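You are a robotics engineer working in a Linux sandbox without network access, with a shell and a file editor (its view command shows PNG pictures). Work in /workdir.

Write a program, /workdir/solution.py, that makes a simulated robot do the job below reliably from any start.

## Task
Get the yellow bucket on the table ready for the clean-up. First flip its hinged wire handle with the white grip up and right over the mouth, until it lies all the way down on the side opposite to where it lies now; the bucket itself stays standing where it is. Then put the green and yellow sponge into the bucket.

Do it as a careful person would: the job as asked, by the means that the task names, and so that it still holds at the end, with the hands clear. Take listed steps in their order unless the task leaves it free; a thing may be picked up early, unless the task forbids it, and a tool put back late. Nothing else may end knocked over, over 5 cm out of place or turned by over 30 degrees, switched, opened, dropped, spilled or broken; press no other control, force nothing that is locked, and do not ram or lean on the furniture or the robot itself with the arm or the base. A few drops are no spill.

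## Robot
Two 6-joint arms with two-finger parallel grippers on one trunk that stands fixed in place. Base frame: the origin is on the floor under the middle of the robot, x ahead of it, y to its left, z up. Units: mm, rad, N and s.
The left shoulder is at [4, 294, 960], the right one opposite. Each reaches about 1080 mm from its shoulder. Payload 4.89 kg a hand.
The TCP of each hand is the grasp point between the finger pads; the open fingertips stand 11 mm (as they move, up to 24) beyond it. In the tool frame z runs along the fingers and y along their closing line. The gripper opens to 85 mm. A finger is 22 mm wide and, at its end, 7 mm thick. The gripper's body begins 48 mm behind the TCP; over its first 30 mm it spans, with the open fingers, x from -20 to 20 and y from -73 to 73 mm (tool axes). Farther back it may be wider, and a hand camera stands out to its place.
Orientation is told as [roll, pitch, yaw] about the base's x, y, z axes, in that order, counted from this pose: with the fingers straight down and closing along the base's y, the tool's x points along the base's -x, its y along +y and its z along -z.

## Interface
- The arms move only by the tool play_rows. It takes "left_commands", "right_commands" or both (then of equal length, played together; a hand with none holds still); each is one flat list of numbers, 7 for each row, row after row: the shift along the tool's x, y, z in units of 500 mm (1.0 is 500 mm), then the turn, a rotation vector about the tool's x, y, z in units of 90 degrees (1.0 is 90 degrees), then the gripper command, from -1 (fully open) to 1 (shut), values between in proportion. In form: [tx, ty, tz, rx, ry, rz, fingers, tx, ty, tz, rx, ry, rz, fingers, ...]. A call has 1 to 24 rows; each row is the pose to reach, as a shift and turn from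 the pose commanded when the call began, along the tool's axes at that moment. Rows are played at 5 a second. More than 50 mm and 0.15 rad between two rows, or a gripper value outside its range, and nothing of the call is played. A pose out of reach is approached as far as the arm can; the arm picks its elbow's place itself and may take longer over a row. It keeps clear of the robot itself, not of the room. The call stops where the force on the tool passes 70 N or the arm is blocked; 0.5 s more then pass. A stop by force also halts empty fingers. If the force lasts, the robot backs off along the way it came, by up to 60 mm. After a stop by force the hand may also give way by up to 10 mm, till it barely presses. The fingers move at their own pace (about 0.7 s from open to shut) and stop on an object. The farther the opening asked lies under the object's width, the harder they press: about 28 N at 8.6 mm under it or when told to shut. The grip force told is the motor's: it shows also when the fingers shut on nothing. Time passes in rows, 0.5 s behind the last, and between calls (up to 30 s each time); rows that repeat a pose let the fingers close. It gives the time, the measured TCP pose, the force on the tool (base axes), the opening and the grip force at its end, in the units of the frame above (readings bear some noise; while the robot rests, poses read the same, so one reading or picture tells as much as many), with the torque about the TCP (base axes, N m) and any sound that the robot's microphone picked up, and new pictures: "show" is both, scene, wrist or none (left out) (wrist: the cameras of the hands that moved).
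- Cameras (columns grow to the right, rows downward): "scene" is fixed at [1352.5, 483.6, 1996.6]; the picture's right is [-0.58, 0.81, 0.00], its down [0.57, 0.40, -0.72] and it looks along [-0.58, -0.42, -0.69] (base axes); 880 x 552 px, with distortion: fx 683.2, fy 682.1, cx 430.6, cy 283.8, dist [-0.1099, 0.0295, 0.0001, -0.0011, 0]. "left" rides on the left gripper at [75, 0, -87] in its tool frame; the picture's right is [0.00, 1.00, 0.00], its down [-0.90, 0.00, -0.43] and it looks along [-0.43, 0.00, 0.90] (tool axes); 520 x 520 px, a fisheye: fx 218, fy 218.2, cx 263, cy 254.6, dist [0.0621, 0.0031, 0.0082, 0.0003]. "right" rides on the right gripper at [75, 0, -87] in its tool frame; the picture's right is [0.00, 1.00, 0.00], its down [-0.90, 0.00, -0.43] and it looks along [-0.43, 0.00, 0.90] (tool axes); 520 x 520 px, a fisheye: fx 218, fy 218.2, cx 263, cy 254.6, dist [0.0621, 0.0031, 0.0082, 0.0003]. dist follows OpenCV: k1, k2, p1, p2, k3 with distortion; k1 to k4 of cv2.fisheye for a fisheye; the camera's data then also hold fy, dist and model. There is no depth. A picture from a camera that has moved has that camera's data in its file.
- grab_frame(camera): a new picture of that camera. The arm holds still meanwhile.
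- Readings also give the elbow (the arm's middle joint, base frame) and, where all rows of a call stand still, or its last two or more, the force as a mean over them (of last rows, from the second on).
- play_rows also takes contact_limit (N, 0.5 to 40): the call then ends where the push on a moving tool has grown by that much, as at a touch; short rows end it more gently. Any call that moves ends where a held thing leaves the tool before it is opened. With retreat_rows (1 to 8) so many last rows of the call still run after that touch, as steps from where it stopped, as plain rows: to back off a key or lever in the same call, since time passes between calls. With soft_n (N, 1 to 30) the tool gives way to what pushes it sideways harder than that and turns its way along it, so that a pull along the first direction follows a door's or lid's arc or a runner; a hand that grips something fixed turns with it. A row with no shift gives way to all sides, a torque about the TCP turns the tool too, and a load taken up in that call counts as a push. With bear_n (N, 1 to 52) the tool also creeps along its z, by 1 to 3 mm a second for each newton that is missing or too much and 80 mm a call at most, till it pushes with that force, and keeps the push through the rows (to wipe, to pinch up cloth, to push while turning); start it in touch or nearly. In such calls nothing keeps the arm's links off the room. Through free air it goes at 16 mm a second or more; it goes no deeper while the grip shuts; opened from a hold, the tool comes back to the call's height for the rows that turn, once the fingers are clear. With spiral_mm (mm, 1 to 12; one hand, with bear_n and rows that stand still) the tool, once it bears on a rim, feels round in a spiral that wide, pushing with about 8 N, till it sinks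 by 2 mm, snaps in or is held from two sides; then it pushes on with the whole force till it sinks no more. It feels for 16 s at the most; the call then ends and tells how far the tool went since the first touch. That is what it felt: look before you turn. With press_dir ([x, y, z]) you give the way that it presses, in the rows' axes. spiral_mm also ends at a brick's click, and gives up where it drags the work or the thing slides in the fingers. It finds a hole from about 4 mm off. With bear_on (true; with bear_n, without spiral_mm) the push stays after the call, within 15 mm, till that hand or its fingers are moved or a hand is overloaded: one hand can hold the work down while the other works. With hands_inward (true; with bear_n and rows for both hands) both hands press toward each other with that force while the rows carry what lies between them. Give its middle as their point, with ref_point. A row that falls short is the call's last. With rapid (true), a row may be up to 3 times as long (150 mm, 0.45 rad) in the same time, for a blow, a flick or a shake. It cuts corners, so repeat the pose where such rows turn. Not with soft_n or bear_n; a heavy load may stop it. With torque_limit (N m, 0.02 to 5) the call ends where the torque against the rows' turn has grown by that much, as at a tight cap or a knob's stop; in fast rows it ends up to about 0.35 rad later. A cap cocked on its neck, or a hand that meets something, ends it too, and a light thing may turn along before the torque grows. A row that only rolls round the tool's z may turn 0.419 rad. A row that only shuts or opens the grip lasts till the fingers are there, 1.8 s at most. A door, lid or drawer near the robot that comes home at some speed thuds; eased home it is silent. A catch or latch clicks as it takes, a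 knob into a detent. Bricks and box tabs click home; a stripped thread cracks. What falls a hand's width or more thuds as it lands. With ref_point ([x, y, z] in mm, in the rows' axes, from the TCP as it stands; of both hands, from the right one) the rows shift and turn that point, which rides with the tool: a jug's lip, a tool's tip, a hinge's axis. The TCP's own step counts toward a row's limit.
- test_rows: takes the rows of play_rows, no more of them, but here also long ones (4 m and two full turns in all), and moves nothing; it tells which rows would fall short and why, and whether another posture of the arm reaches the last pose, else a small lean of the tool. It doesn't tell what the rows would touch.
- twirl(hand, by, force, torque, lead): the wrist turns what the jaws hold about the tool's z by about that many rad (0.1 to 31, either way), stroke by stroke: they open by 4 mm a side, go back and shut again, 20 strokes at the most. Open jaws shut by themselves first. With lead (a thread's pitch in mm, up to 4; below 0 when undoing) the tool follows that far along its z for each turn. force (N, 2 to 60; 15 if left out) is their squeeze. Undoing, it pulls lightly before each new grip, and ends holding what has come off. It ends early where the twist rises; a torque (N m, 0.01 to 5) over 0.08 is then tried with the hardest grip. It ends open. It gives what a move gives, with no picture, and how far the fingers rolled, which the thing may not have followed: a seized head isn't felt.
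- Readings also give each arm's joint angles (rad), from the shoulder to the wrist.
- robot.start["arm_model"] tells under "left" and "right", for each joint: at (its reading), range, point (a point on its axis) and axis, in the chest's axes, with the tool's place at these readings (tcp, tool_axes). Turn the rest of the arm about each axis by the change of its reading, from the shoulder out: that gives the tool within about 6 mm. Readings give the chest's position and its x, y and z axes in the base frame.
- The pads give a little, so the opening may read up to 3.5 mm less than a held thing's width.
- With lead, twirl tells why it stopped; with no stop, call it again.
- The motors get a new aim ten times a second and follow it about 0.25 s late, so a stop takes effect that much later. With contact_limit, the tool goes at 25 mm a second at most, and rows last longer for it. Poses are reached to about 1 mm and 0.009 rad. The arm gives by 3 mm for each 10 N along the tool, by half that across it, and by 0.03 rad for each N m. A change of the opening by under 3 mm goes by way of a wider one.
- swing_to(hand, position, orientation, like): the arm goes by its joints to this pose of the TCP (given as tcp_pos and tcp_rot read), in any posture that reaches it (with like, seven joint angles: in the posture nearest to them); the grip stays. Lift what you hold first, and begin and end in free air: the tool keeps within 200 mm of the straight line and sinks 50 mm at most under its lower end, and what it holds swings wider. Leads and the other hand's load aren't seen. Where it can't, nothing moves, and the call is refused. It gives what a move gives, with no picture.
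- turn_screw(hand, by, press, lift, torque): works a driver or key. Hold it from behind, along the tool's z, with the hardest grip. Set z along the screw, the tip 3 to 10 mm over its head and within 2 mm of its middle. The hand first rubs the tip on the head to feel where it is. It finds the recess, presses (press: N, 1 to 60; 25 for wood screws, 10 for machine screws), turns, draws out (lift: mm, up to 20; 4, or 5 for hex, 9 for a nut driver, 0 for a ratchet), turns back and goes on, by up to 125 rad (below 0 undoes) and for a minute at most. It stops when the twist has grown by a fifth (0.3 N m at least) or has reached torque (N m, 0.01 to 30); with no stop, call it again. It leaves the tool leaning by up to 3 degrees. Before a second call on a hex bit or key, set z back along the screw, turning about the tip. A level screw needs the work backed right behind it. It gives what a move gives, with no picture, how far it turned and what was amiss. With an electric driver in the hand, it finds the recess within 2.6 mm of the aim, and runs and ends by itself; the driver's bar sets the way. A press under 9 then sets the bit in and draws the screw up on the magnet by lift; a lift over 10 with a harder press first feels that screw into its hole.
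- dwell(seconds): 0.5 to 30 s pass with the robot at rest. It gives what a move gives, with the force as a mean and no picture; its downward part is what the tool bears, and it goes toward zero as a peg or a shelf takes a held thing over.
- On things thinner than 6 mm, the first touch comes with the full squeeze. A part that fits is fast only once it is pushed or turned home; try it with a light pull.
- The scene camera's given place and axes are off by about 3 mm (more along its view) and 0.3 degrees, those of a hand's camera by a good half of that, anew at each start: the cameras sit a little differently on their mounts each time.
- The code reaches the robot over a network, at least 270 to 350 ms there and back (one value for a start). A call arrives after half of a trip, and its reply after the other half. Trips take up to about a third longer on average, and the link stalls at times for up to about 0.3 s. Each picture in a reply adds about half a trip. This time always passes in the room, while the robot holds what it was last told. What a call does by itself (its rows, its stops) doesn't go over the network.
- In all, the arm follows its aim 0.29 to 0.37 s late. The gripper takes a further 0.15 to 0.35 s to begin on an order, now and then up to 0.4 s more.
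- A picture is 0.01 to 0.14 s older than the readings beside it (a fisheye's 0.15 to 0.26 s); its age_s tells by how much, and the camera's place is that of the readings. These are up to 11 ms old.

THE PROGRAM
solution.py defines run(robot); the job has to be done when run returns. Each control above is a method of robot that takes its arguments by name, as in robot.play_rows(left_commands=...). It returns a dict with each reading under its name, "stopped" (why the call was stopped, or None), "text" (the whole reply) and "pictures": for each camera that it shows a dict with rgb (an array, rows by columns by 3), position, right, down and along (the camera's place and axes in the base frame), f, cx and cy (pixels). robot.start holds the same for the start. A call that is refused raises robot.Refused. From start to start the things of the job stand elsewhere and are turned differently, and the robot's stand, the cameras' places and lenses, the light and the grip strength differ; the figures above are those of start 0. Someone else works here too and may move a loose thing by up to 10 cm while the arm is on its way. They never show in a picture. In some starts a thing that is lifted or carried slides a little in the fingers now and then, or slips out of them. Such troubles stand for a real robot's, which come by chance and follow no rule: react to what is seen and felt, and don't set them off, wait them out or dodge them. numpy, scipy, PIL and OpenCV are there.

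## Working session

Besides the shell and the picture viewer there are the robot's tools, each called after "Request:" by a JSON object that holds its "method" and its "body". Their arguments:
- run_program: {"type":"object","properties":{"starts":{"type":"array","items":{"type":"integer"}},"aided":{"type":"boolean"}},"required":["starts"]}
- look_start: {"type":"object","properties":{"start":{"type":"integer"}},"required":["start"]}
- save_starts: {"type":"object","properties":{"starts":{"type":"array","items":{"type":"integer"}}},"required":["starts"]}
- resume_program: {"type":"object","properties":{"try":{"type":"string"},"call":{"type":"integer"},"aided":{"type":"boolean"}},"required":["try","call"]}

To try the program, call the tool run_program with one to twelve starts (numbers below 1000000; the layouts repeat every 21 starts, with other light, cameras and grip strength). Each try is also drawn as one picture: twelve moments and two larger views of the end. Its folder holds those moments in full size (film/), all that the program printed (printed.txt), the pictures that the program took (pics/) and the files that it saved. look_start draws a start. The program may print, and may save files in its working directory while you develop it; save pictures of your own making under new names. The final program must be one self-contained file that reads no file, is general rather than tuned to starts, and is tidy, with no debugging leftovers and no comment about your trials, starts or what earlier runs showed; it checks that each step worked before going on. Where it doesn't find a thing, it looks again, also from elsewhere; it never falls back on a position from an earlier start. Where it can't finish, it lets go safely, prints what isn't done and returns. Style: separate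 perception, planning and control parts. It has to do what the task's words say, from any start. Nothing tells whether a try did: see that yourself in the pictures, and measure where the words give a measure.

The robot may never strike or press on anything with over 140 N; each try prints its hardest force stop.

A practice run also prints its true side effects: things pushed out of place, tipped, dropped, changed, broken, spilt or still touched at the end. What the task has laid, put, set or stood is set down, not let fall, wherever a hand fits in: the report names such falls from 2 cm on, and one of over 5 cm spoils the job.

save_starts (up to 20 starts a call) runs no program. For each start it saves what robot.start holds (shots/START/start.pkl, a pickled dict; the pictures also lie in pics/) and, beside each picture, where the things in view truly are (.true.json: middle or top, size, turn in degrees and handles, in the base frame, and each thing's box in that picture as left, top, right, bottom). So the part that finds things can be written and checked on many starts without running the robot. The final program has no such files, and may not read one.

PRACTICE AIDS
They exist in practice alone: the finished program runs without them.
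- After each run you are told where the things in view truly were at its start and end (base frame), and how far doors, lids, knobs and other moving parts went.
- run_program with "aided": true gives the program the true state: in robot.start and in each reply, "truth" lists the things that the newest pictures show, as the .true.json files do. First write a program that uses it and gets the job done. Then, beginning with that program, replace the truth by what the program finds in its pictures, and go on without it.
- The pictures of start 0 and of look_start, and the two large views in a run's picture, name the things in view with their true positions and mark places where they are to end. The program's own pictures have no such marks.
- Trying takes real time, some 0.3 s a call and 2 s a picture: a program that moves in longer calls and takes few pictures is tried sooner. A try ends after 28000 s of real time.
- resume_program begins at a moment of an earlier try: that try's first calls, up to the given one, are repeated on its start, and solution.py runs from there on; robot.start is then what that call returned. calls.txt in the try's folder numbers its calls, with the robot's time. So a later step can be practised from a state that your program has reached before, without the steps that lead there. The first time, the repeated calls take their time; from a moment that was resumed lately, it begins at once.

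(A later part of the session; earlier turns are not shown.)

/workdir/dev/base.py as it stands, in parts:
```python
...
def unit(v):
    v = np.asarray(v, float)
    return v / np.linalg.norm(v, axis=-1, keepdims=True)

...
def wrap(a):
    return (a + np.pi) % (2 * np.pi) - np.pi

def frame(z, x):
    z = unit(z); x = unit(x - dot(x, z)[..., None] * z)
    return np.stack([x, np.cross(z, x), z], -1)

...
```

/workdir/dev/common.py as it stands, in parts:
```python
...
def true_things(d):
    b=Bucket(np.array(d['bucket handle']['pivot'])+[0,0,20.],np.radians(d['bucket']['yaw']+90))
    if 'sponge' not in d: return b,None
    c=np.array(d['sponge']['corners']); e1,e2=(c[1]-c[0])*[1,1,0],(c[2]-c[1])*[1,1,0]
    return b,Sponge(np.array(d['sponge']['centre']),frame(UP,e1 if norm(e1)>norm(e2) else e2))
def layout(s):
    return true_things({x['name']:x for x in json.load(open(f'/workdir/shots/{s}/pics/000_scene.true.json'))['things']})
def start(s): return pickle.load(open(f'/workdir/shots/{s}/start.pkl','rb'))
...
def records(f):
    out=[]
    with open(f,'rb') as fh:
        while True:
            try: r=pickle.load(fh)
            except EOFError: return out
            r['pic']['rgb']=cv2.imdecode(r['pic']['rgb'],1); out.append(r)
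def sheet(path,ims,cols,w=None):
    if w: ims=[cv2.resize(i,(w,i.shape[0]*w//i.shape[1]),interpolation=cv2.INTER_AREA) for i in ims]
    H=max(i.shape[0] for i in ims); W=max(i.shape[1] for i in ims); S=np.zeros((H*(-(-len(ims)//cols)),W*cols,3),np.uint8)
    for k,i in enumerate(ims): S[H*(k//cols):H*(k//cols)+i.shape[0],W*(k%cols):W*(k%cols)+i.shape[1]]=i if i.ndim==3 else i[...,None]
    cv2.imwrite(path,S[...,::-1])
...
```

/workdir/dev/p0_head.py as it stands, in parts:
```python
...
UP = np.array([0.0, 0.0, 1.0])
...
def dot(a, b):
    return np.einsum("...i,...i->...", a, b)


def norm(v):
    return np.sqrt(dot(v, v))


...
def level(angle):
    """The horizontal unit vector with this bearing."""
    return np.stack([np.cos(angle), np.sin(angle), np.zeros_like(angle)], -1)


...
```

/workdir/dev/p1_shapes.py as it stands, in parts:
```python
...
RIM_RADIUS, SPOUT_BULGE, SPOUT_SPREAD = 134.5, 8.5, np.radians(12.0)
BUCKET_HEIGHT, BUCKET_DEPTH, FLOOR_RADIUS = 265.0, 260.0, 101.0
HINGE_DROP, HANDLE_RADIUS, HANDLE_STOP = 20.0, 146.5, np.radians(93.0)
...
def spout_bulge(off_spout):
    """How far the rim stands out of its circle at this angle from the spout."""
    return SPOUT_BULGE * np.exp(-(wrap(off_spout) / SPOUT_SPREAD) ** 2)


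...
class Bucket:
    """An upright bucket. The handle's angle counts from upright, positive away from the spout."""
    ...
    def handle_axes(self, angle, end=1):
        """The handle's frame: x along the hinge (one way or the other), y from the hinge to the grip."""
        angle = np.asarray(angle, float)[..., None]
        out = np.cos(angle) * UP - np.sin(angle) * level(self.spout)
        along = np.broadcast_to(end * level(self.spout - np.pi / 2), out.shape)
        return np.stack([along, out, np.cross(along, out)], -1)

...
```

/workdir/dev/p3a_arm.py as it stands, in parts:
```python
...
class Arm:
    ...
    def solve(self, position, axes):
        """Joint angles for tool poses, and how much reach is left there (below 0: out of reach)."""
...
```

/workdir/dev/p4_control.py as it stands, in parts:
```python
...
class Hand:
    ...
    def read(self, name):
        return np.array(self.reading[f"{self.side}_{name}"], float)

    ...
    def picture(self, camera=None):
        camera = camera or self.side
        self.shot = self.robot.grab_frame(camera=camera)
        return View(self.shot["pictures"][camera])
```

View /tmp/v.png

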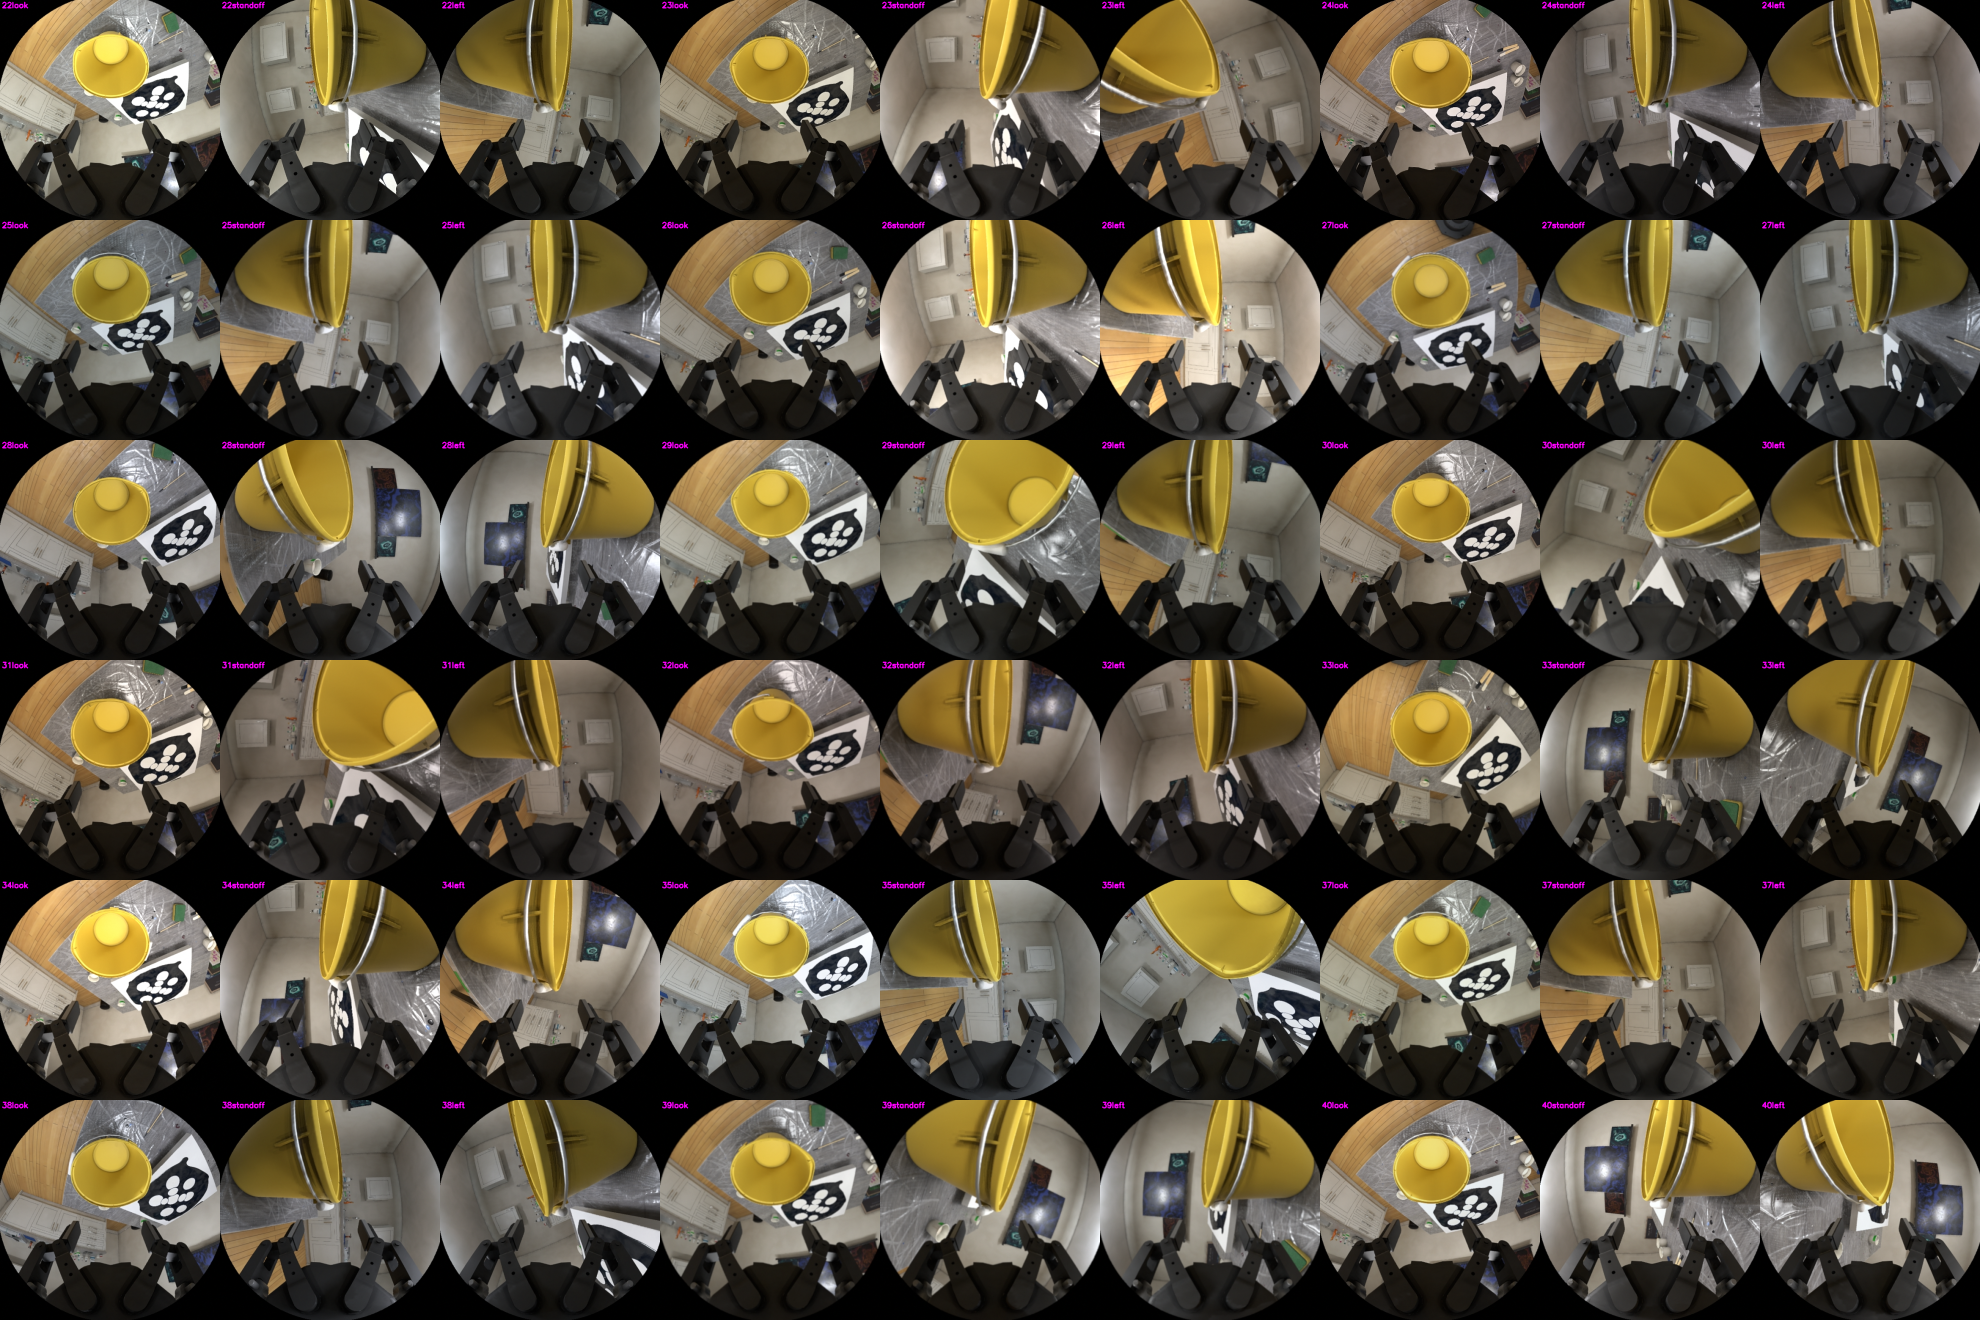

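```bash
cd /workdir; cat > dev/p2_percept.py <<'E'
# ----------------------------------------------------------------------------- perception

class View:
    """One picture with its camera, and where it is bucket-yellow or scourer-green."""

    def __init__(self, picture):
        self.eye = np.array(picture["position"], float)
        self.axes = np.array([picture["right"], picture["down"], picture["along"]], float)
        self.focal = np.array([picture["f"], picture["fy"]], float)
        self.centre = np.array([picture["cx"], picture["cy"]], float)
        self.dist = np.array(picture["dist"], float)
        self.fisheye = picture["model"] == "fisheye"
        self.rgb = picture["rgb"]

    def project(self, points):
        x, y, z = np.moveaxis((points - self.eye) @ self.axes.T, -1, 0)
        k = self.dist
        if self.fisheye:
            radius = np.hypot(x, y) + 1e-9
            angle = np.arctan2(radius, z)
            scale = angle * np.polyval([*k[3::-1], 1], angle ** 2) / radius
            flat = x * scale, y * scale
        else:
            x, y = x / np.maximum(z, 1), y / np.maximum(z, 1)
            square = x * x + y * y
            scale = np.polyval([k[4], k[1], k[0], 1], np.minimum(square, 1)) + 2 * (k[2] * y + k[3] * x)
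            flat = x * scale + k[3] * square, y * scale + k[2] * square
        return np.stack(flat, -1) * self.focal + self.centre

    def rays(self, pixels):
        flat = (np.asarray(pixels, float).reshape(-1, 1, 2) - self.centre) / self.focal
        undistort = cv2.fisheye.undistortPoints if self.fisheye else cv2.undistortPoints
        flat = undistort(flat, np.eye(3), self.dist).reshape(-1, 2)
        return unit(np.c_[flat, np.ones(len(flat))] @ self.axes)
E
cat > /tmp/v.py <<'E'
exec(open('/workdir/dev/common.py').read())
def bal(rgb):
    im=cv2.GaussianBlur(rgb.astype(np.float32),(0,0),0.8)+2
    mx,mn=im.max(-1),im.min(-1)
    g=im[(mn>50)&(mx<245)&(mn>0.72*mx)]
    w=np.median(g/g.mean(-1,keepdims=True),0)
    return im/w,w
def mask(v,b):
    m=np.zeros(v.rgb.shape[:2],np.uint8)
    for z in np.arange(0,-266,-5.):
        r=np.interp(-z,[0,12,265],[134,128,104])
        cv2.fillPoly(m,[v.project(b.top+z*UP+r*level(np.linspace(0,2*np.pi,90))).round().astype(np.int32)],1)
    return m
for f in sorted(glob.glob('/workdir/data/a*.pkl')):
    for r in records(f):
        if r['tag'] not in ('look','scene_standoff','standoff'): continue
        if r['tag']=='look' and r['truth']['bucket handle']['now']<0: continue
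        v=View(r['pic']); b,_=true_things(r['truth']); im,w=bal(v.rgb); m=mask(v,b)
        hsv=cv2.cvtColor((im/255).astype(np.float32),cv2.COLOR_RGB2HSV); H,S,V=np.moveaxis(hsv,-1,0)
        k=np.ones((9,9),np.uint8)
        ins=(cv2.erode(m,k)>0)&(S>.5)&(V>.1); out=(cv2.dilate(m,k,iterations=2)==0)&(S>.4)&(V>.25)&(H<42)&(H>15)
        P=lambda a,q:np.percentile(a,q) if len(a)>50 else np.zeros(len(q))
        print(f[-6:-4],r['tag'][:8].ljust(8),(w*100).round(),'B H',P(H[ins],[1,10,50,99]),'S',P(S[ins]*100,[1,10,50]),'F H',P(H[out],[50,99]),'S',P(S[out]*100,[50,99]))
E
python3 /tmp/v.py
```

```text
22 look     [103. 102.  95.] B H [44.6 46.1 47.1 56.4] S [52.4 56.1 71.6] F H [35.2 37.6] S [45.9 50.8]
22 standoff [104. 102.  94.] B H [44.9 46.6 48.  51. ] S [51.  56.8 64.3] F H [0. 0.] S [0. 0.]
22 scene_st [105. 102.  93.] B H [44.3 44.9 46.2 49.3] S [56.8 63.5 73.2] F H [34.6 36.5] S [46.4 52.1]
23 look     [107. 102.  90.] B H [44.7 46.  47.1 49. ] S [55.8 59.8 73.6] F H [35.2 37.9] S [47.5 53.2]
23 standoff [108. 101.  91.] B H [43.2 45.3 46.9 53.2] S [50.7 55.4 65. ] F H [0. 0.] S [0. 0.]
23 scene_st [101. 100.  99.] B H [43.3 43.9 45.1 48.3] S [50.5 64.1 75.1] F H [34.3 36.1] S [48.9 54.3]
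24 look     [107.  99.  94.] B H [44.  45.2 46.6 49.5] S [54.9 58.5 73.7] F H [34.7 37.7] S [47.4 53.2]
24 standoff [107.  99.  94.] B H [45.1 46.5 47.8 52.4] S [51.3 57.4 65.1] F H [0. 0.] S [0. 0.]
24 scene_st [109.  99.  91.] B H [46.3 46.8 48.1 51.9] S [51.8 63.4 70.8] F H [35.7 37.5] S [46.1 51.6]
25 look     [ 99. 101.  99.] B H [44.2 45.5 47.  49. ] S [55.9 58.1 72.8] F H [35.2 37.5] S [46.7 51.7]
25 standoff [103. 101.  96.] B H [42.7 44.3 45.9 50.7] S [52.1 59.5 67.6] F H [36.1 37.9] S [44.2 48.6]
25 scene_st [107. 101.  92.] B H [44.3 45.  46.2 49.2] S [51.5 56.4 72.9] F H [34.7 37. ] S [47.5 52.9]
26 look     [104. 101.  95.] B H [44.6 46.1 47.2 49. ] S [56.1 59.  73.1] F H [35.1 37.7] S [47.4 52.4]
26 standoff [106. 101.  93.] B H [43.8 45.7 47.3 65.1] S [50.9 55.5 63.5] F H [0. 0.] S [0. 0.]
26 scene_st [103. 101.  97.] B H [43.3 43.8 44.9 48.1] S [51.6 64.6 75. ] F H [34.4 36.1] S [49.9 55.4]
27 look     [101. 100.  99.] B H [43.7 45.2 46.6 47.8] S [56.8 58.8 72.4] F H [34.8 37.4] S [47.2 54. ]
27 standoff [102. 101.  97.] B H [42.5 44.  45.5 50.4] S [52.  59.7 67.8] F H [35.7 37.8] S [43.7 48. ]
27 scene_st [102.  99.  99.] B H [44.1 44.6 45.5 48.7] S [51.4 56.7 73.2] F H [34.6 36.3] S [50.2 55.8]
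28 look     [102. 100.  97.] B H [44.3 45.6 47.1 48.3] S [59.3 63.1 71. ] F H [34.6 37.2] S [46.5 50.8]
28 standoff [103. 101.  96.] B H [42.7 44.1 45.7 49.6] S [54.4 60.9 69.1] F H [34.3 36.5] S [45. 50.]
28 scene_st [106.  99.  96.] B H [41.9 42.9 44.4 48.1] S [56.3 67.7 76.9] F H [34.4 36.6] S [54.3 59.8]
29 look     [103. 102.  95.] B H [44.9 46.3 47.  48.5] S [57.6 61.2 71.3] F H [35.2 37.4] S [47.1 51.5]
29 standoff [102. 102.  96.] B H [44.6 45.6 46.8 49.1] S [61.4 66.3 71.9] F H [24.5 41.2] S [48.1 71.4]
29 scene_st [106. 102.  92.] B H [45.3 46.1 47.9 50.6] S [52.  59.1 70.5] F H [35.4 37.9] S [46.2 51.8]
30 look     [107. 101.  92.] B H [44.5 45.7 47.  50.3] S [55.3 60.5 72.8] F H [35.4 37.8] S [46.8 52.1]
30 standoff [107. 102.  91.] B H [44.1 46.2 47.5 52.6] S [51.2 60.1 71.3] F H [20.8 26.5] S [52. 64.]
30 scene_st [111. 101.  87.] B H [46.3 47.  48.4 51.7] S [52.1 58.3 70. ] F H [35.6 37.4] S [45.5 51. ]
31 look     [109. 101.  90.] B H [44.4 45.3 47.1 49.3] S [56.1 60.9 72.5] F H [34.8 37.8] S [48.3 52.9]
31 standoff [110. 100.  90.] B H [45.5 46.8 48.3 51.8] S [57.  63.  70.4] F H [32.7 34.8] S [44.4 65.1]
31 scene_st [111. 101.  88.] B H [46.  46.8 48.3 51.5] S [52.3 60.5 70.2] F H [35.6 37.4] S [46.5 51.7]
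32 look     [109.  99.  92.] B H [44.7 46.1 47.2 50.4] S [52.5 62.3 72.6] F H [35.6 37.9] S [46.7 51.4]
32 standoff [109. 100.  91.] B H [42.1 44.  45.9 50.9] S [53.1 60.7 68.8] F H [35.6 37.8] S [46.5 50.5]
32 scene_st [107. 100.  93.] B H [45.5 46.3 47.3 49.4] S [56.1 63.7 69.8] F H [34.9 36.8] S [47.3 51.7]
33 look     [108. 102.  90.] B H [43.5 44.5 46.6 48.8] S [57.5 60.6 74. ] F H [35.9 37.8] S [47.  51.9]
33 standoff [107. 101.  92.] B H [42.6 44.4 45.8 50. ] S [53.3 61.9 70.5] F H [40.8 42. ] S [56.1 80. ]
33 scene_st [107. 102.  90.] B H [43.8 44.5 46.2 49.9] S [53.1 61.9 74.8] F H [35.1 37. ] S [47.9 52.6]
34 look     [106. 101.  93.] B H [44.3 45.7 46.8 63.5] S [50.5 53.8 72.5] F H [34.9 37.7] S [46.  50.9]
34 standoff [106. 101.  94.] B H [43.3 44.9 46.3 49.9] S [51.3 57.2 67.2] F H [22.5 29.8] S [58.5 68.6]
34 scene_st [102. 101.  97.] B H [42.8 43.3 44.1 47.8] S [59.2 64.4 76.6] F H [34.7 36.3] S [52.2 57.5]
35 look     [100. 101.  99.] B H [45.1 45.8 47.  51.1] S [52.5 56.6 69.9] F H [35.7 37.4] S [45.4 49.8]
35 standoff [101. 101.  97.] B H [42.5 44.4 45.8 51.5] S [51.2 57.2 66.3] F H [35.9 37.8] S [43.8 48.3]
35 scene_st [ 96. 101. 104.] B H [42.3 42.9 44.6 47.9] S [54.2 62.9 75.3] F H [34. 36.] S [50.3 55. ]
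37 look     [105. 103.  92.] B H [45.2 46.2 47.1 51.9] S [51.1 55.7 73.1] F H [35.9 37.9] S [46.2 51.5]
37 standoff [110. 102.  89.] B H [42.6 44.4 46.3 53.7] S [51.6 59.2 69.1] F H [36.6 38.7] S [44.3 49.1]
37 scene_st [111. 100.  89.] B H [46.5 47.2 48.3 51.3] S [51.9 58.3 71.5] F H [35.7 38.2] S [47.9 54.2]
38 look     [102. 100.  98.] B H [44.3 45.7 46.9 49.1] S [55.7 60.2 72.5] F H [35.4 37.5] S [47.  51.2]
38 standoff [104. 101.  96.] B H [42.9 45.3 46.8 50.5] S [51.5 58.3 67.1] F H [34.8 37.4] S [44.4 49.1]
38 scene_st [105. 100.  95.] B H [44.8 45.5 46.9 49.7] S [52.9 61.4 71. ] F H [34.7 36.4] S [47.5 51.9]
39 look     [104. 101.  95.] B H [44.3 45.2 47.  49.4] S [55.2 60.9 72.5] F H [35.1 37.6] S [47.2 51.9]
39 standoff [104. 101.  95.] B H [43.1 44.5 46.2 50.3] S [53.1 61.1 68.1] F H [33.7 34.5] S [46.4 49.5]
39 scene_st [108. 100.  92.] B H [45.9 46.5 47.6 50.7] S [53.7 61.5 70.7] F H [35.1 36.8] S [47.3 52.1]
40 look     [104. 100.  95.] B H [44.6 45.8 46.5 55.1] S [50.5 58.5 74.9] F H [35.5 37.7] S [47.1 52.2]
40 standoff [104. 100.  96.] B H [42.4 44.  45.8 53. ] S [52.2 60.7 69.2] F H [17.6 41.2] S [46.1 54.8]
40 scene_st [109.  99.  92.] B H [43.8 44.7 46.  50.4] S [52.9 62.6 74.1] F H [34.3 36. ] S [50.4 56.7]
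41 look     [104.  99.  98.] B H [44.5 45.5 46.3 52.6] S [53.4 57.4 71.6] F H [35.6 37.3] S [46.1 50.3]
41 standoff [103.  99.  98.] B H [42.2 44.  46.5 51.7] S [52.8 60.4 67.4] F H [33.8 41.6] S [46.3 62. ]
41 scene_st [103.  99.  98.] B H [44.6 45.5 46.6 49.1] S [52.6 60.1 71.6] F H [35.2 37.5] S [46.2 51.1]
```

```bash
cd /workdir; cat > dev/p2_percept.py <<'E'
# ----------------------------------------------------------------------------- perception

def white_balanced(rgb):
    """The picture, smoothed a little and scaled so that its near-grey parts are grey."""
    colours = cv2.GaussianBlur(rgb.astype(np.float32), (0, 0), 0.7) + 2
    low, high = colours.min(-1), colours.max(-1)
    greys = colours[(low > 50) & (high < 245) & (low > 0.72 * high)]
    if len(greys) < 2000:
        return colours
    return colours / np.median(greys / greys.mean(-1, keepdims=True), 0)


class View:
    """One picture with its camera: where it is yellow, where green, and where nothing is in the way."""
    FINGERTIP_ROW, LENS_RADIUS = 22, 250  # px from the centre of a hand camera's picture

    def __init__(self, picture):
        self.eye = np.array(picture["position"], float)
        self.axes = np.array([picture["right"], picture["down"], picture["along"]], float)
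        self.focal = np.array([picture["f"], picture["fy"]], float)
        self.centre = np.array([picture["cx"], picture["cy"]], float)
        self.dist = np.array(picture["dist"], float)
        self.fisheye = picture["model"] == "fisheye"
        self.colours = white_balanced(picture["rgb"])
        hue, self.saturation, value = cv2.split(cv2.cvtColor(self.colours / 255, cv2.COLOR_RGB2HSV))
        self.yellow = (hue > 40.3) & (hue < 75) & (self.saturation > 0.34) & (value > 0.12)
        self.green = (hue >= 75) & (hue < 175) & (self.saturation > 0.22) & (value > 0.07)
        self.clear = np.ones_like(self.yellow)
        if self.fisheye:
            rows, columns = np.indices(hue.shape) - self.centre[::-1, None, None]
            in_lens = np.hypot(rows, columns) < self.LENS_RADIUS
            self.clear = in_lens & ((rows < self.FINGERTIP_ROW) | self.yellow | self.green)

    def project(self, points):
        x, y, z = np.moveaxis((points - self.eye) @ self.axes.T, -1, 0)
        k = self.dist
        if self.fisheye:
            radius = np.hypot(x, y) + 1e-9
            angle = np.arctan2(radius, z)
            scale = angle * np.polyval([*k[3::-1], 1], np.minimum(angle ** 2, 2)) / radius
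            flat = x * scale, y * scale
        else:
            x, y = x / np.maximum(z, 1), y / np.maximum(z, 1)
            square = x * x + y * y
            scale = np.polyval([k[4], k[1], k[0], 1], np.minimum(square, 1)) + 2 * (k[2] * y + k[3] * x)
            flat = x * scale + k[3] * square, y * scale + k[2] * square
        return np.stack(flat, -1) * self.focal + self.centre

    def rays(self, pixels):
        flat = (np.asarray(pixels, float).reshape(-1, 1, 2) - self.centre) / self.focal
        undistort = cv2.fisheye.undistortPoints if self.fisheye else cv2.undistortPoints
        flat = undistort(flat, np.eye(3), self.dist).reshape(-1, 2)
        return unit(np.c_[flat, np.ones(len(flat))] @ self.axes)

    def pixel_size(self, points):
        return norm(points - self.eye) / self.focal[0]

    def sample(self, points, *images):
        """The images' values where a table of points is seen; nothing outside the picture."""
        pixels = self.project(points).astype(np.float32)
        return [cv2.remap(image.astype(np.float32, copy=False), pixels, None, cv2.INTER_LINEAR) for image in images]


def blobs(mask, least_area):
    """Centroids and areas of a mask's patches, the largest first."""
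    solid = cv2.morphologyEx(mask.astype(np.uint8), cv2.MORPH_OPEN, np.ones((3, 3), np.uint8))
    _, _, stats, centroids = cv2.connectedComponentsWithStats(solid)
    areas = stats[:, cv2.CC_STAT_AREA]
    return [(centroids[k], areas[k]) for k in 1 + np.argsort(-areas[1:]) if areas[k] >= least_area]


def bucket_outline(eye, bucket):
    """Points on the bucket's silhouette as seen from the eye, and their outward normals."""
    angles = np.linspace(-np.pi, np.pi, 144, endpoint=False)
    around = level(angles + bucket.spout)
    rim = [(radius + spout_bulge(angles))[:, None] * around + z * UP for radius, z in RIM_RINGS]
    wall = [radius * around + z * UP for radius, z in np.linspace(*WALL_RINGS, 4)]
    outlines, hulls = [], []
    for piece in (rim, wall):
        cloud = np.concatenate(piece) + bucket.top - eye
        ahead = unit(bucket.top - eye + [0, 0, np.clip(eye[2] - bucket.top[2], piece[-1][0, 2], piece[0][0, 2])])
        plane = frame(ahead, np.array([0.3, 0.5, 0.1]))

        def flatten(points, plane=plane):
            local = points @ plane
            return (1000 * local[:, :2] / np.maximum(local[:, 2:], 1)).astype(np.float32)

        corners = cloud[cv2.convexHull(flatten(cloud), returnPoints=False)[:, 0]]
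        corners = np.vstack([corners, corners[:1]])
        lengths = np.r_[0, np.cumsum(norm(np.diff(corners, axis=0)))]
        points = np.stack([np.interp(np.arange(0, lengths[-1], 4), lengths, c) for c in corners.T], -1)
        normals = unit(np.cross(np.roll(points, -1, 0) - np.roll(points, 1, 0), points))
        outlines.append((points, normals))
        hulls.append((flatten, flatten(corners)))
    kept = []
    for (points, normals), (flatten, hull) in zip(outlines, hulls[::-1]):
        outside = [cv2.pointPolygonTest(hull, p, False) < 0 for p in flatten(points).tolist()]
        kept.append((points[outside] + eye, normals[outside]))
    return [np.concatenate(part) for part in zip(*kept)]


def edge_offsets(view, points, normals, reach):
    """How many px along each normal the yellow ends: inf where it doesn't within reach, nan where hidden."""
    steps = np.arange(-reach - 2, reach + 2.1, 0.25)
    probes = points[:, None] + np.outer(view.pixel_size(points), steps)[..., None] * normals[:, None]
    colours, yellow, clear = view.sample(probes, view.colours, view.yellow, view.clear)
    ends = (yellow[:, :-16] > 0.5) & (yellow[:, 16:] < 0.5) & (clear[:, 16:] > 0.99)
    steps = steps[8:-8]
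    strength = ends * norm(colours[:, 11:-5] - colours[:, 5:-11]) * np.exp(-(steps / reach) ** 2)
    offsets = np.where(strength.max(1) > 0, steps[strength.argmax(1)], np.inf)
    return np.where(clear[:, len(steps) // 2 + 16] > 0.99, offsets, np.nan)


def fit_bucket(view, bucket, reaches, turning=False):
    """The bucket moved so that its outline follows the picture's, and the share of the outline that does."""
    for reach in reaches:
        points, normals = bucket_outline(view.eye, bucket)
        offsets = edge_offsets(view, points, normals, reach)
        found = np.isfinite(offsets)
        sweep = turning * dot(normals, np.cross(UP, points - bucket.top)) / RIM_RADIUS
        effects = (np.c_[normals, sweep] / view.pixel_size(points)[:, None])[found]
        step = np.zeros(4)
        for scale in np.geomspace(reach, max(reach / 6, 0.7), 6):
            weighted = effects.T / (1 + ((offsets[found] - effects @ step) / scale) ** 2) ** 2
            step = np.linalg.solve(weighted @ effects + 0.03 * np.eye(4), weighted @ offsets[found])
        bucket = Bucket(bucket.top + step[:3], wrap(bucket.spout + step[3] / RIM_RADIUS))
    misses = (offsets[found] - effects @ step) / np.maximum(1, 1.2 / view.pixel_size(points[found]))
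    return bucket, np.exp(-(misses / 1.5) ** 2).sum() / max(np.count_nonzero(~np.isnan(offsets)), 80)


def find_bucket(view):
    """The bucket, with its spout in any direction, from a view of most of it; or None."""
    fits = []
    for centroid, area in blobs(view.yellow, 1200)[:2]:
        distance = view.focal[0] * np.sqrt(2 * RIM_RADIUS * BUCKET_HEIGHT / area)
        for stretch in (0.75, 0.9, 1.05):
            top = view.eye + stretch * distance * view.rays(centroid)[0] + 0.35 * BUCKET_HEIGHT * UP
            fits.append(fit_bucket(view, Bucket(top, 0.0), (40, 30, 20, 12, 6, 4)))
    bucket, support = max(fits, key=lambda fit: fit[1], default=(None, 0))
    return bucket if support > 0.45 else None


def find_spout(view, bucket):
    """The bucket turned so that its spout fits a view from above; None if no one way fits best."""
    fits = [fit_bucket(view, replace(bucket, spout=spout), (7, 5, 4), turning=True)
            for spout in np.radians(np.arange(0, 360, 15))]
    best, support = max(fits, key=lambda fit: fit[1])
    rival = max(other for fit, other in fits if abs(wrap(fit.spout - best.spout)) > 0.4)
    return best, support, rival
E
python3 - <<'E'
p='/workdir/dev/p1_shapes.py'; s=open(p).read()
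s=s.replace("BUCKET_HEIGHT, BUCKET_DEPTH","RIM_RINGS, WALL_RINGS = ((133.5, -1.5), (RIM_RADIUS, -11.0)), ((126.0, -12.0), (104.0, -262.0))  # radius, height\nBUCKET_HEIGHT, BUCKET_DEPTH",1)
open(p,'w').write(s)
E
cat > dev/t_b.py <<'E'
exec(open('/workdir/dev/common.py').read())
def err(b,t): return np.r_[b.top-t.top,np.degrees(wrap(b.spout-t.spout))]
for s in range(21):
    st=start(s); t,_=layout(s); out=[]
    for c in ('scene','left','right'):
        t0=time.time(); v=View(st['pictures'][c]); b=find_bucket(v)
        out.append('None'.ljust(28) if b is None else '%s %.2f'%(err(b,t)[:3],fit_bucket(v,b,(4,))[1]))
    print(s,'%.1fs'%(time.time()-t0),*[o.ljust(28) for o in out])
for f in sorted(glob.glob('/workdir/data/a*.pkl')):
    for r in records(f):
        if r['tag']!='look': continue
        v=View(r['pic']); t,_=true_things(r['truth']); t0=time.time(); b=find_bucket(v)
        if b is None: print(f,'None'); continue
        b,su,ri=find_spout(v,b); print(f[-6:-4],'%.1fs'%(time.time()-t0),err(b,t),'%.2f %.2f'%(su,ri),'off %.0f'%norm((v.eye-t.top)[:2]))
E
python3 dev/t_b.py
```

```text
0 0.3s [1.3 6.7 0.2] 0.73           None                         None                        
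1 0.3s [21.   9.3 34. ] 0.58        None                         None                        
2 0.3s [-2.4 -0.6 10.5] 0.57        None                         None                        
3 0.3s [ 3.  -9.3 13.3] 0.65        None                         None                        
4 0.3s [-1.7 -7.3  9.7] 0.54        None                         None                        
5 0.3s [2.6 6.2 8.5] 0.64           None                         None                        
6 0.5s [3.4 9.4 4.5] 0.68           [-30.9  14.4  60.2] 0.60     [-3.  -3.3  2.7] 0.67       
7 0.3s [4.2 7.4 6.8] 0.66           None                         None                        
8 0.3s [ 7.7 -3.1  5.6] 0.66        None                         None                        
9 0.3s [ -3.5 -16.   24.6] 0.57     None                         None                        
10 0.3s [-1.7  2.2 13. ] 0.56        None                         None                        
11 0.3s [-6.8 -5.9  1.9] 0.66        None                         None                        
12 0.0s [ -0.6 -11.3  10.4] 0.65     None                         None                        
13 0.3s [ 9.2 -1.4 17. ] 0.66        None                         None                        
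14 0.5s [ 5.6 10.1 12.2] 0.72        None                         None                        
15 0.3s [-5.   9.4  7.6] 0.72        None                         None                        
16 0.3s [ -0.5 -11.8  12.2] 0.56     None                         None                        
17 0.5s [ 2.  -6.1 12.3] 0.63        None                         None                        
18 0.3s [ -3.7 -12.5  11.6] 0.70     None                         None                        
19 0.3s [0.1 4.  6.4] 0.65           None                         None                        
20 0.3s [ 1.3  0.1 23. ] 0.64        None                         None                        
22 0.6s [-10.8  -1.    7.1  -3.9] 0.76 0.74 off 203
22 0.6s [-11.6  -1.2   7.7  -1.2] 0.79 0.76 off 199
22 0.6s [-11.6  -1.2   7.7  -1.9] 0.76 0.73 off 201
23 0.6s [-7.6 -3.7  5.4 -4. ] 0.86 0.78 off 179
24 0.8s [-6.7 -2.6 11.4  6.5] 0.75 0.71 off 178
24 0.7s [-6.3 -2.4 11.5  0.2] 0.77 0.71 off 179
24 0.6s [-5.8 -2.4 11.3  0.2] 0.77 0.73 off 177
25 0.7s [-8.  -1.4  7.3 -1.3] 0.83 0.78 off 179
25 0.6s [-8.3 -2.7  7.9 -1.7] 0.77 0.72 off 181
25 0.6s [-7.9 -2.3  7.9  1.9] 0.79 0.74 off 179
26 0.6s [-6.2 -0.3  5.4 -3.4] 0.85 0.77 off 140
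27 0.6s [-6.6 -1.7 10.2 10.8] 0.77 0.74 off 119
27 0.6s [-4.7  0.1  9.5  8.6] 0.79 0.74 off 119
28 0.6s [-7.2  0.1 10.9  2.8] 0.82 0.74 off 181
28 0.7s [-7.2  0.4 11.   3. ] 0.77 0.71 off 182
28 0.6s [-7.4  0.4 10.3  3.2] 0.80 0.72 off 181
29 0.6s [-7.  -1.   6.9 -3.5] 0.88 0.78 off 162
29 0.7s [-8.1  0.9  8.9 15.7] 0.77 0.75 off 163
29 0.9s [-7.5  1.1  9.3  1. ] 0.82 0.75 off 163
30 0.7s [-1.2  0.3  3.6 -1.9] 0.72 0.71 off 201
30 0.8s [-3.3 -1.2  4.8  4.6] 0.66 0.64 off 200
30 0.8s [ -7.4  -0.9   7.8 -41.1] 0.67 0.66 off 199
31 0.7s [-6.1 -2.5  8.4  2.7] 0.71 0.68 off 181
31 0.7s [-7.3 -1.7  8.9  3.6] 0.72 0.67 off 183
31 0.6s [-6.9 -2.2  8.9  3.1] 0.73 0.69 off 181
32 0.7s [-4.6  2.5  5.3  6.5] 0.62 0.60 off 219
32 0.7s [-4.   2.   4.9  4.6] 0.64 0.62 off 222
32 0.7s [-4.   1.6  5.2  4.6] 0.62 0.61 off 222
33 0.5s [-7.3  0.9 11.  -1.3] 0.89 0.83 off 140
33 0.5s [-4.7  0.6  9.4 -0. ] 0.88 0.81 off 141
33 0.6s [-4.7  0.5  9.1 -0.4] 0.88 0.81 off 142
34 0.5s [-7.8 -2.6  8.7 -3.6] 0.77 0.76 off 160
34 0.6s [-6.9 -1.2  9.5  1.3] 0.81 0.74 off 161
34 0.5s [-8.8 -2.1 10.4 -2.5] 0.75 0.74 off 161
35 0.6s [  -5.    -1.7    5.8 -147.2] 0.68 0.67 off 201
35 0.6s [-5.1 -4.6  6.   2. ] 0.73 0.72 off 204
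35 0.6s [-3.7 -5.1  6.7 87.9] 0.74 0.74 off 204
37 0.8s [  -5.2   -0.9    8.6 -176.3] 0.72 0.72 off 200
37 0.7s [  -4.5    0.1    8.1 -175.6] 0.73 0.72 off 200
37 0.6s [-5.7 -1.4  8.  -3. ] 0.72 0.72 off 200
38 0.6s [-5.2  3.7  6.9  5.3] 0.80 0.76 off 180
38 0.6s [-6.7  4.3  8.   1.3] 0.72 0.69 off 181
38 0.6s [-4.9  3.   6.5  6.1] 0.72 0.68 off 179
39 0.7s [-6.5  1.5  4.8  1.8] 0.71 0.70 off 199
39 0.6s [-7.   0.7  5.   1. ] 0.67 0.64 off 201
39 0.6s [-6.7  0.9  5.   0.8] 0.67 0.65 off 202
40 0.6s [-10.8  -2.3   8.5   1.1] 0.84 0.78 off 182
40 0.6s [-11.4  -2.1   8.2  -1.3] 0.84 0.76 off 186
40 0.6s [-11.1  -1.9   7.7  -1.1] 0.85 0.78 off 185
41 0.6s [-10.6   0.5   7.4  -0.9] 0.76 0.74 off 203
41 0.6s [-10.2  -0.6   7.6  -1.2] 0.76 0.74 off 204
41 0.7s [-10.1  -0.4   7.2  -1.3] 0.76 0.75 off 204
```

```bash
cd /workdir; cat > /tmp/v.py <<'E'
exec(open('/workdir/dev/common.py').read())
ims=[]
for n in (27,33,35):
    r=records(f'/workdir/data/a{n}.pkl')[0]; v=View(r['pic']); t,_=true_things(r['truth'])
    P,N=bucket_outline(v.eye,t); o=edge_offsets(v,P,N,6); uv=v.project(P); c=uv.mean(0).round().astype(int)-110; c=np.maximum(c,0)
    im=cv2.resize(r['pic']['rgb'][c[1]:c[1]+220,c[0]:c[0]+220],None,fx=4,fy=4,interpolation=cv2.INTER_CUBIC)
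    for p,nn,oo in zip(P,N,o):
        cv2.circle(im,tuple(((v.project(p)-c+.5)*4-.5).round().astype(int)),1,(255,0,0),-1)
        if np.isfinite(oo): cv2.circle(im,tuple(((v.project(p+nn*oo*v.pixel_size(p))-c+.5)*4-.5).round().astype(int)),1,(0,0,255),-1)
    ims.append(im); print(r['pic'].keys(), r['pic']['f'],r['pic']['fy'],r['pic']['dist'], v.eye-t.top)
sheet('/tmp/v.png',ims,2)
E
python3 /tmp/v.py
```

```text
dict_keys(['position', 'right', 'down', 'along', 'f', 'cx', 'cy', 'fy', 'dist', 'model', 'age_s', 'rgb']) 218.0 218.2 [0.1 0.  0.  0. ] [-113.9  -35.7  299.5]
dict_keys(['position', 'right', 'down', 'along', 'f', 'cx', 'cy', 'fy', 'dist', 'model', 'age_s', 'rgb']) 218.0 218.2 [0.1 0.  0.  0. ] [-131.9   45.7  281.2]
dict_keys(['position', 'right', 'down', 'along', 'f', 'cx', 'cy', 'fy', 'dist', 'model', 'age_s', 'rgb']) 218.0 218.2 [0.1 0.  0.  0. ] [-200.2  -11.9  280.1]
```

View /tmp/v.png

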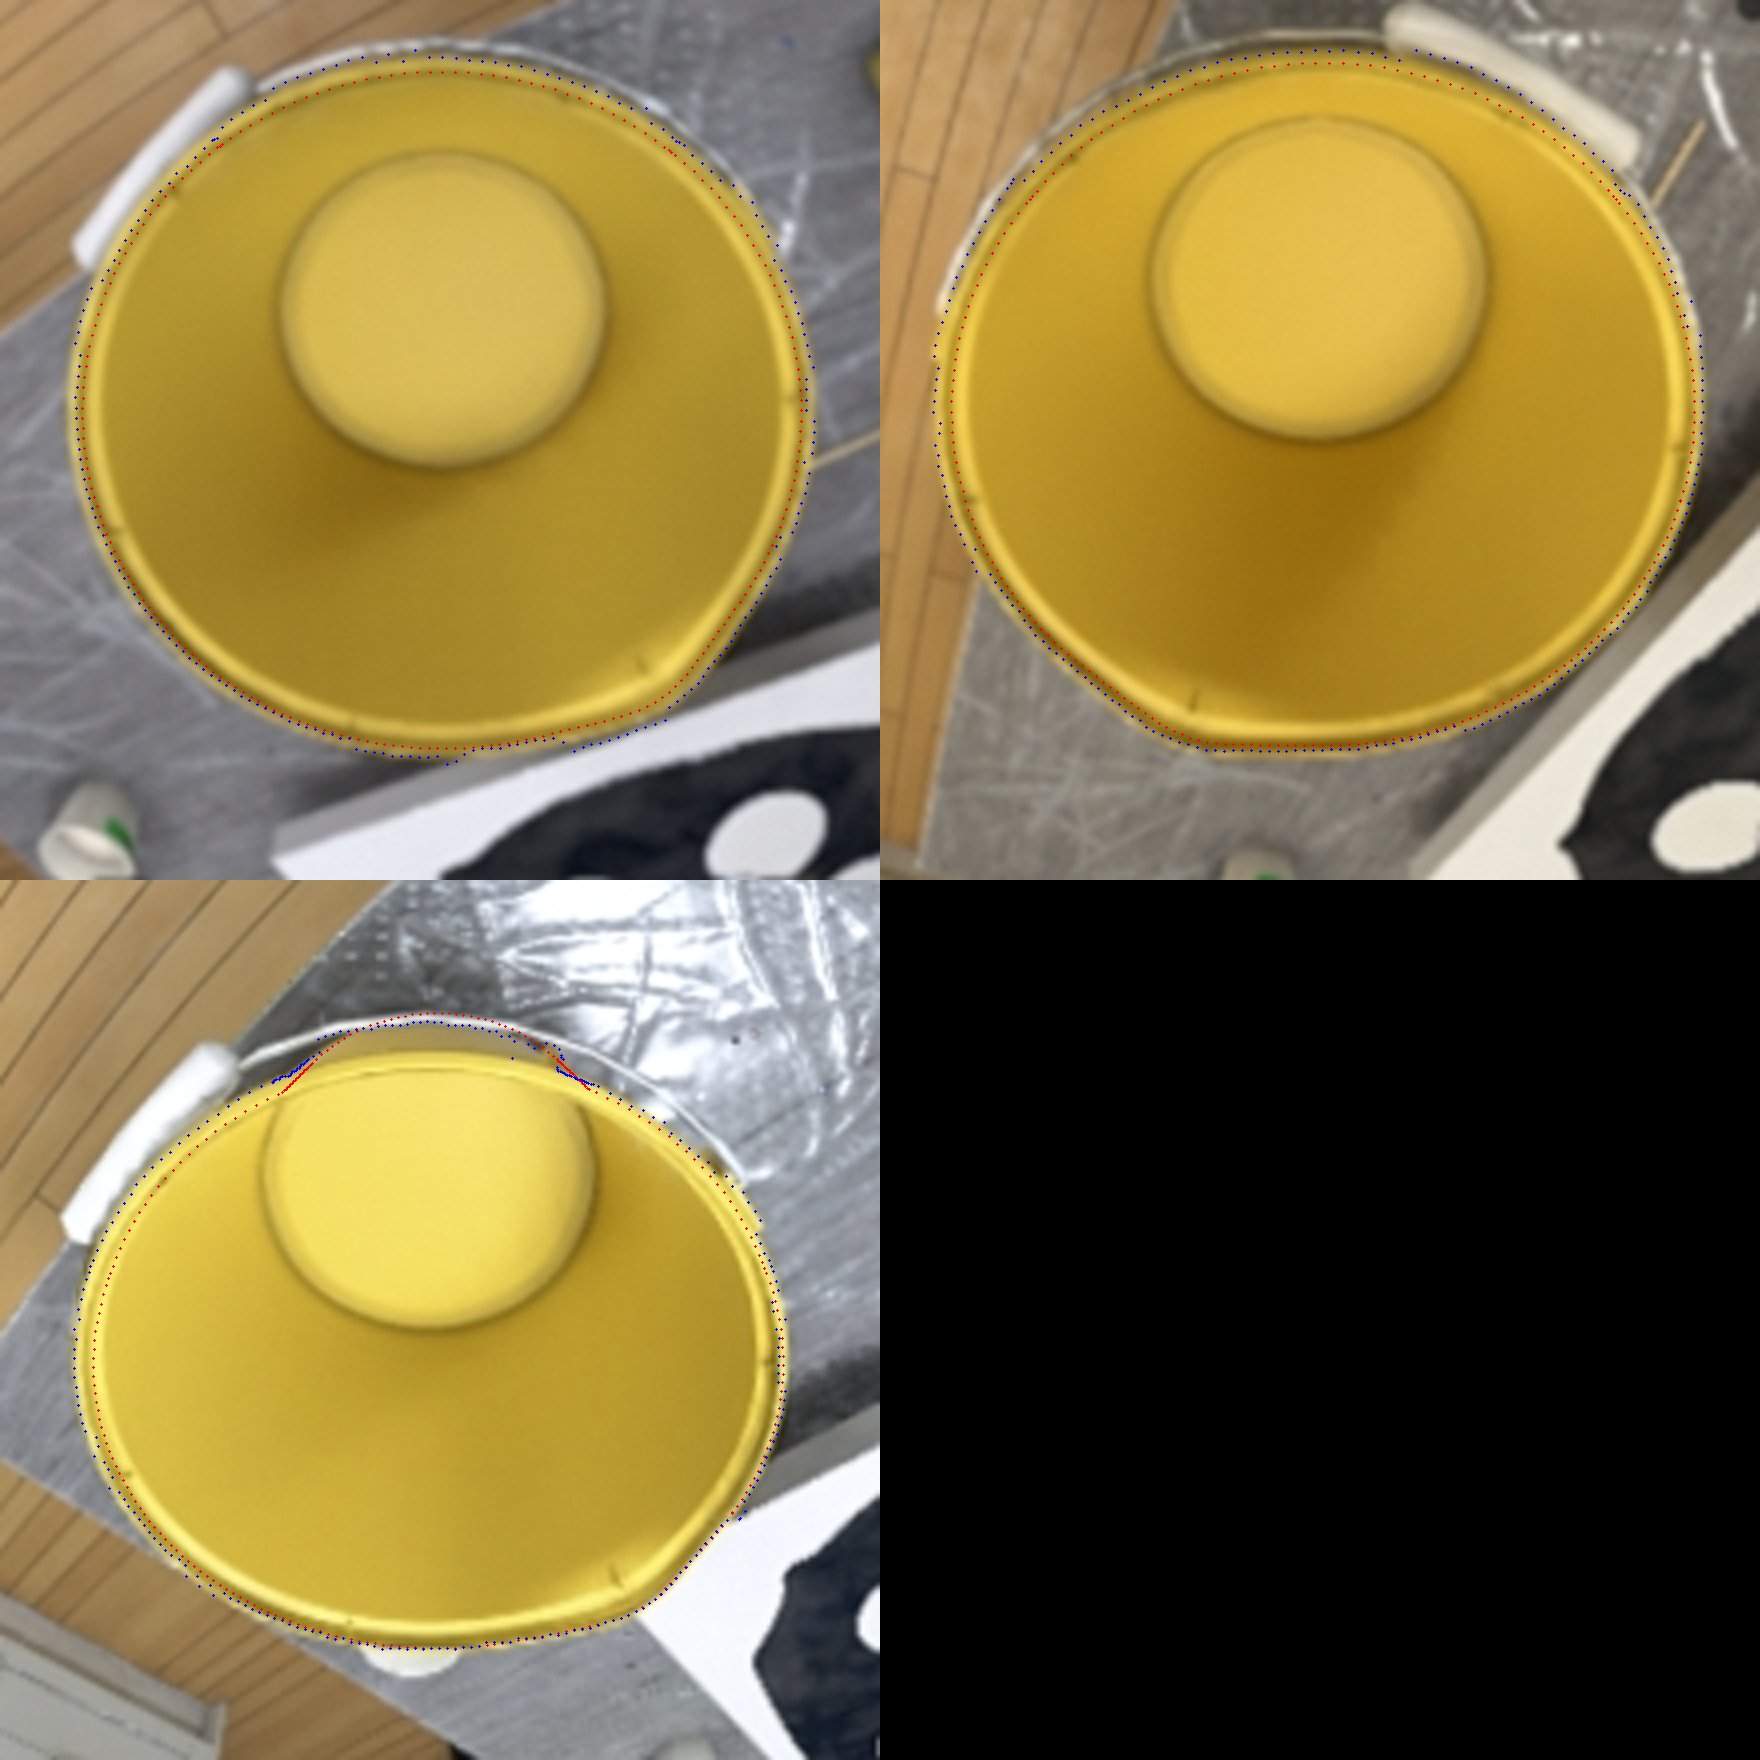

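```bash
cd /workdir; cat > /tmp/v.py <<'E'
exec(open('/workdir/dev/common.py').read())
ims=[]
for n,tag in ((27,'standoff'),(34,'left'),(29,'standoff'),(37,'left')):
    r=[x for x in records(f'/workdir/data/a{n}.pkl') if x['tag']==tag][0]; v=View(r['pic']); t,_=true_things(r['truth'])
    P,N=bucket_outline(v.eye,t); o=edge_offsets(v,P,N,12); c=np.array([70,0]); S=2.4
    im=cv2.resize(r['pic']['rgb'][0:330,70:450],None,fx=S,fy=S,interpolation=cv2.INTER_CUBIC)
    pt=lambda p:tuple(((v.project(p)-c+.5)*S-.5).round().astype(int))
    for p,nn,oo in zip(P,N,o):
        cv2.circle(im,pt(p),2,(255,0,0),-1)
        if np.isfinite(oo): cv2.circle(im,pt(p+nn*oo*v.pixel_size(p)),2,(0,0,255),-1)
    A=t.handle_axes(np.radians(r['truth']['bucket handle']['now']))
    for a in np.radians(np.arange(0,181,5)): cv2.circle(im,pt(t.hinge+A@(146.5*np.array([np.cos(a),np.sin(a),0]))),2,(0,200,0),-1)
    ims.append(im)
sheet('/tmp/v.png',ims,2)
E
python3 /tmp/v.py
```

```text
(no output)
```

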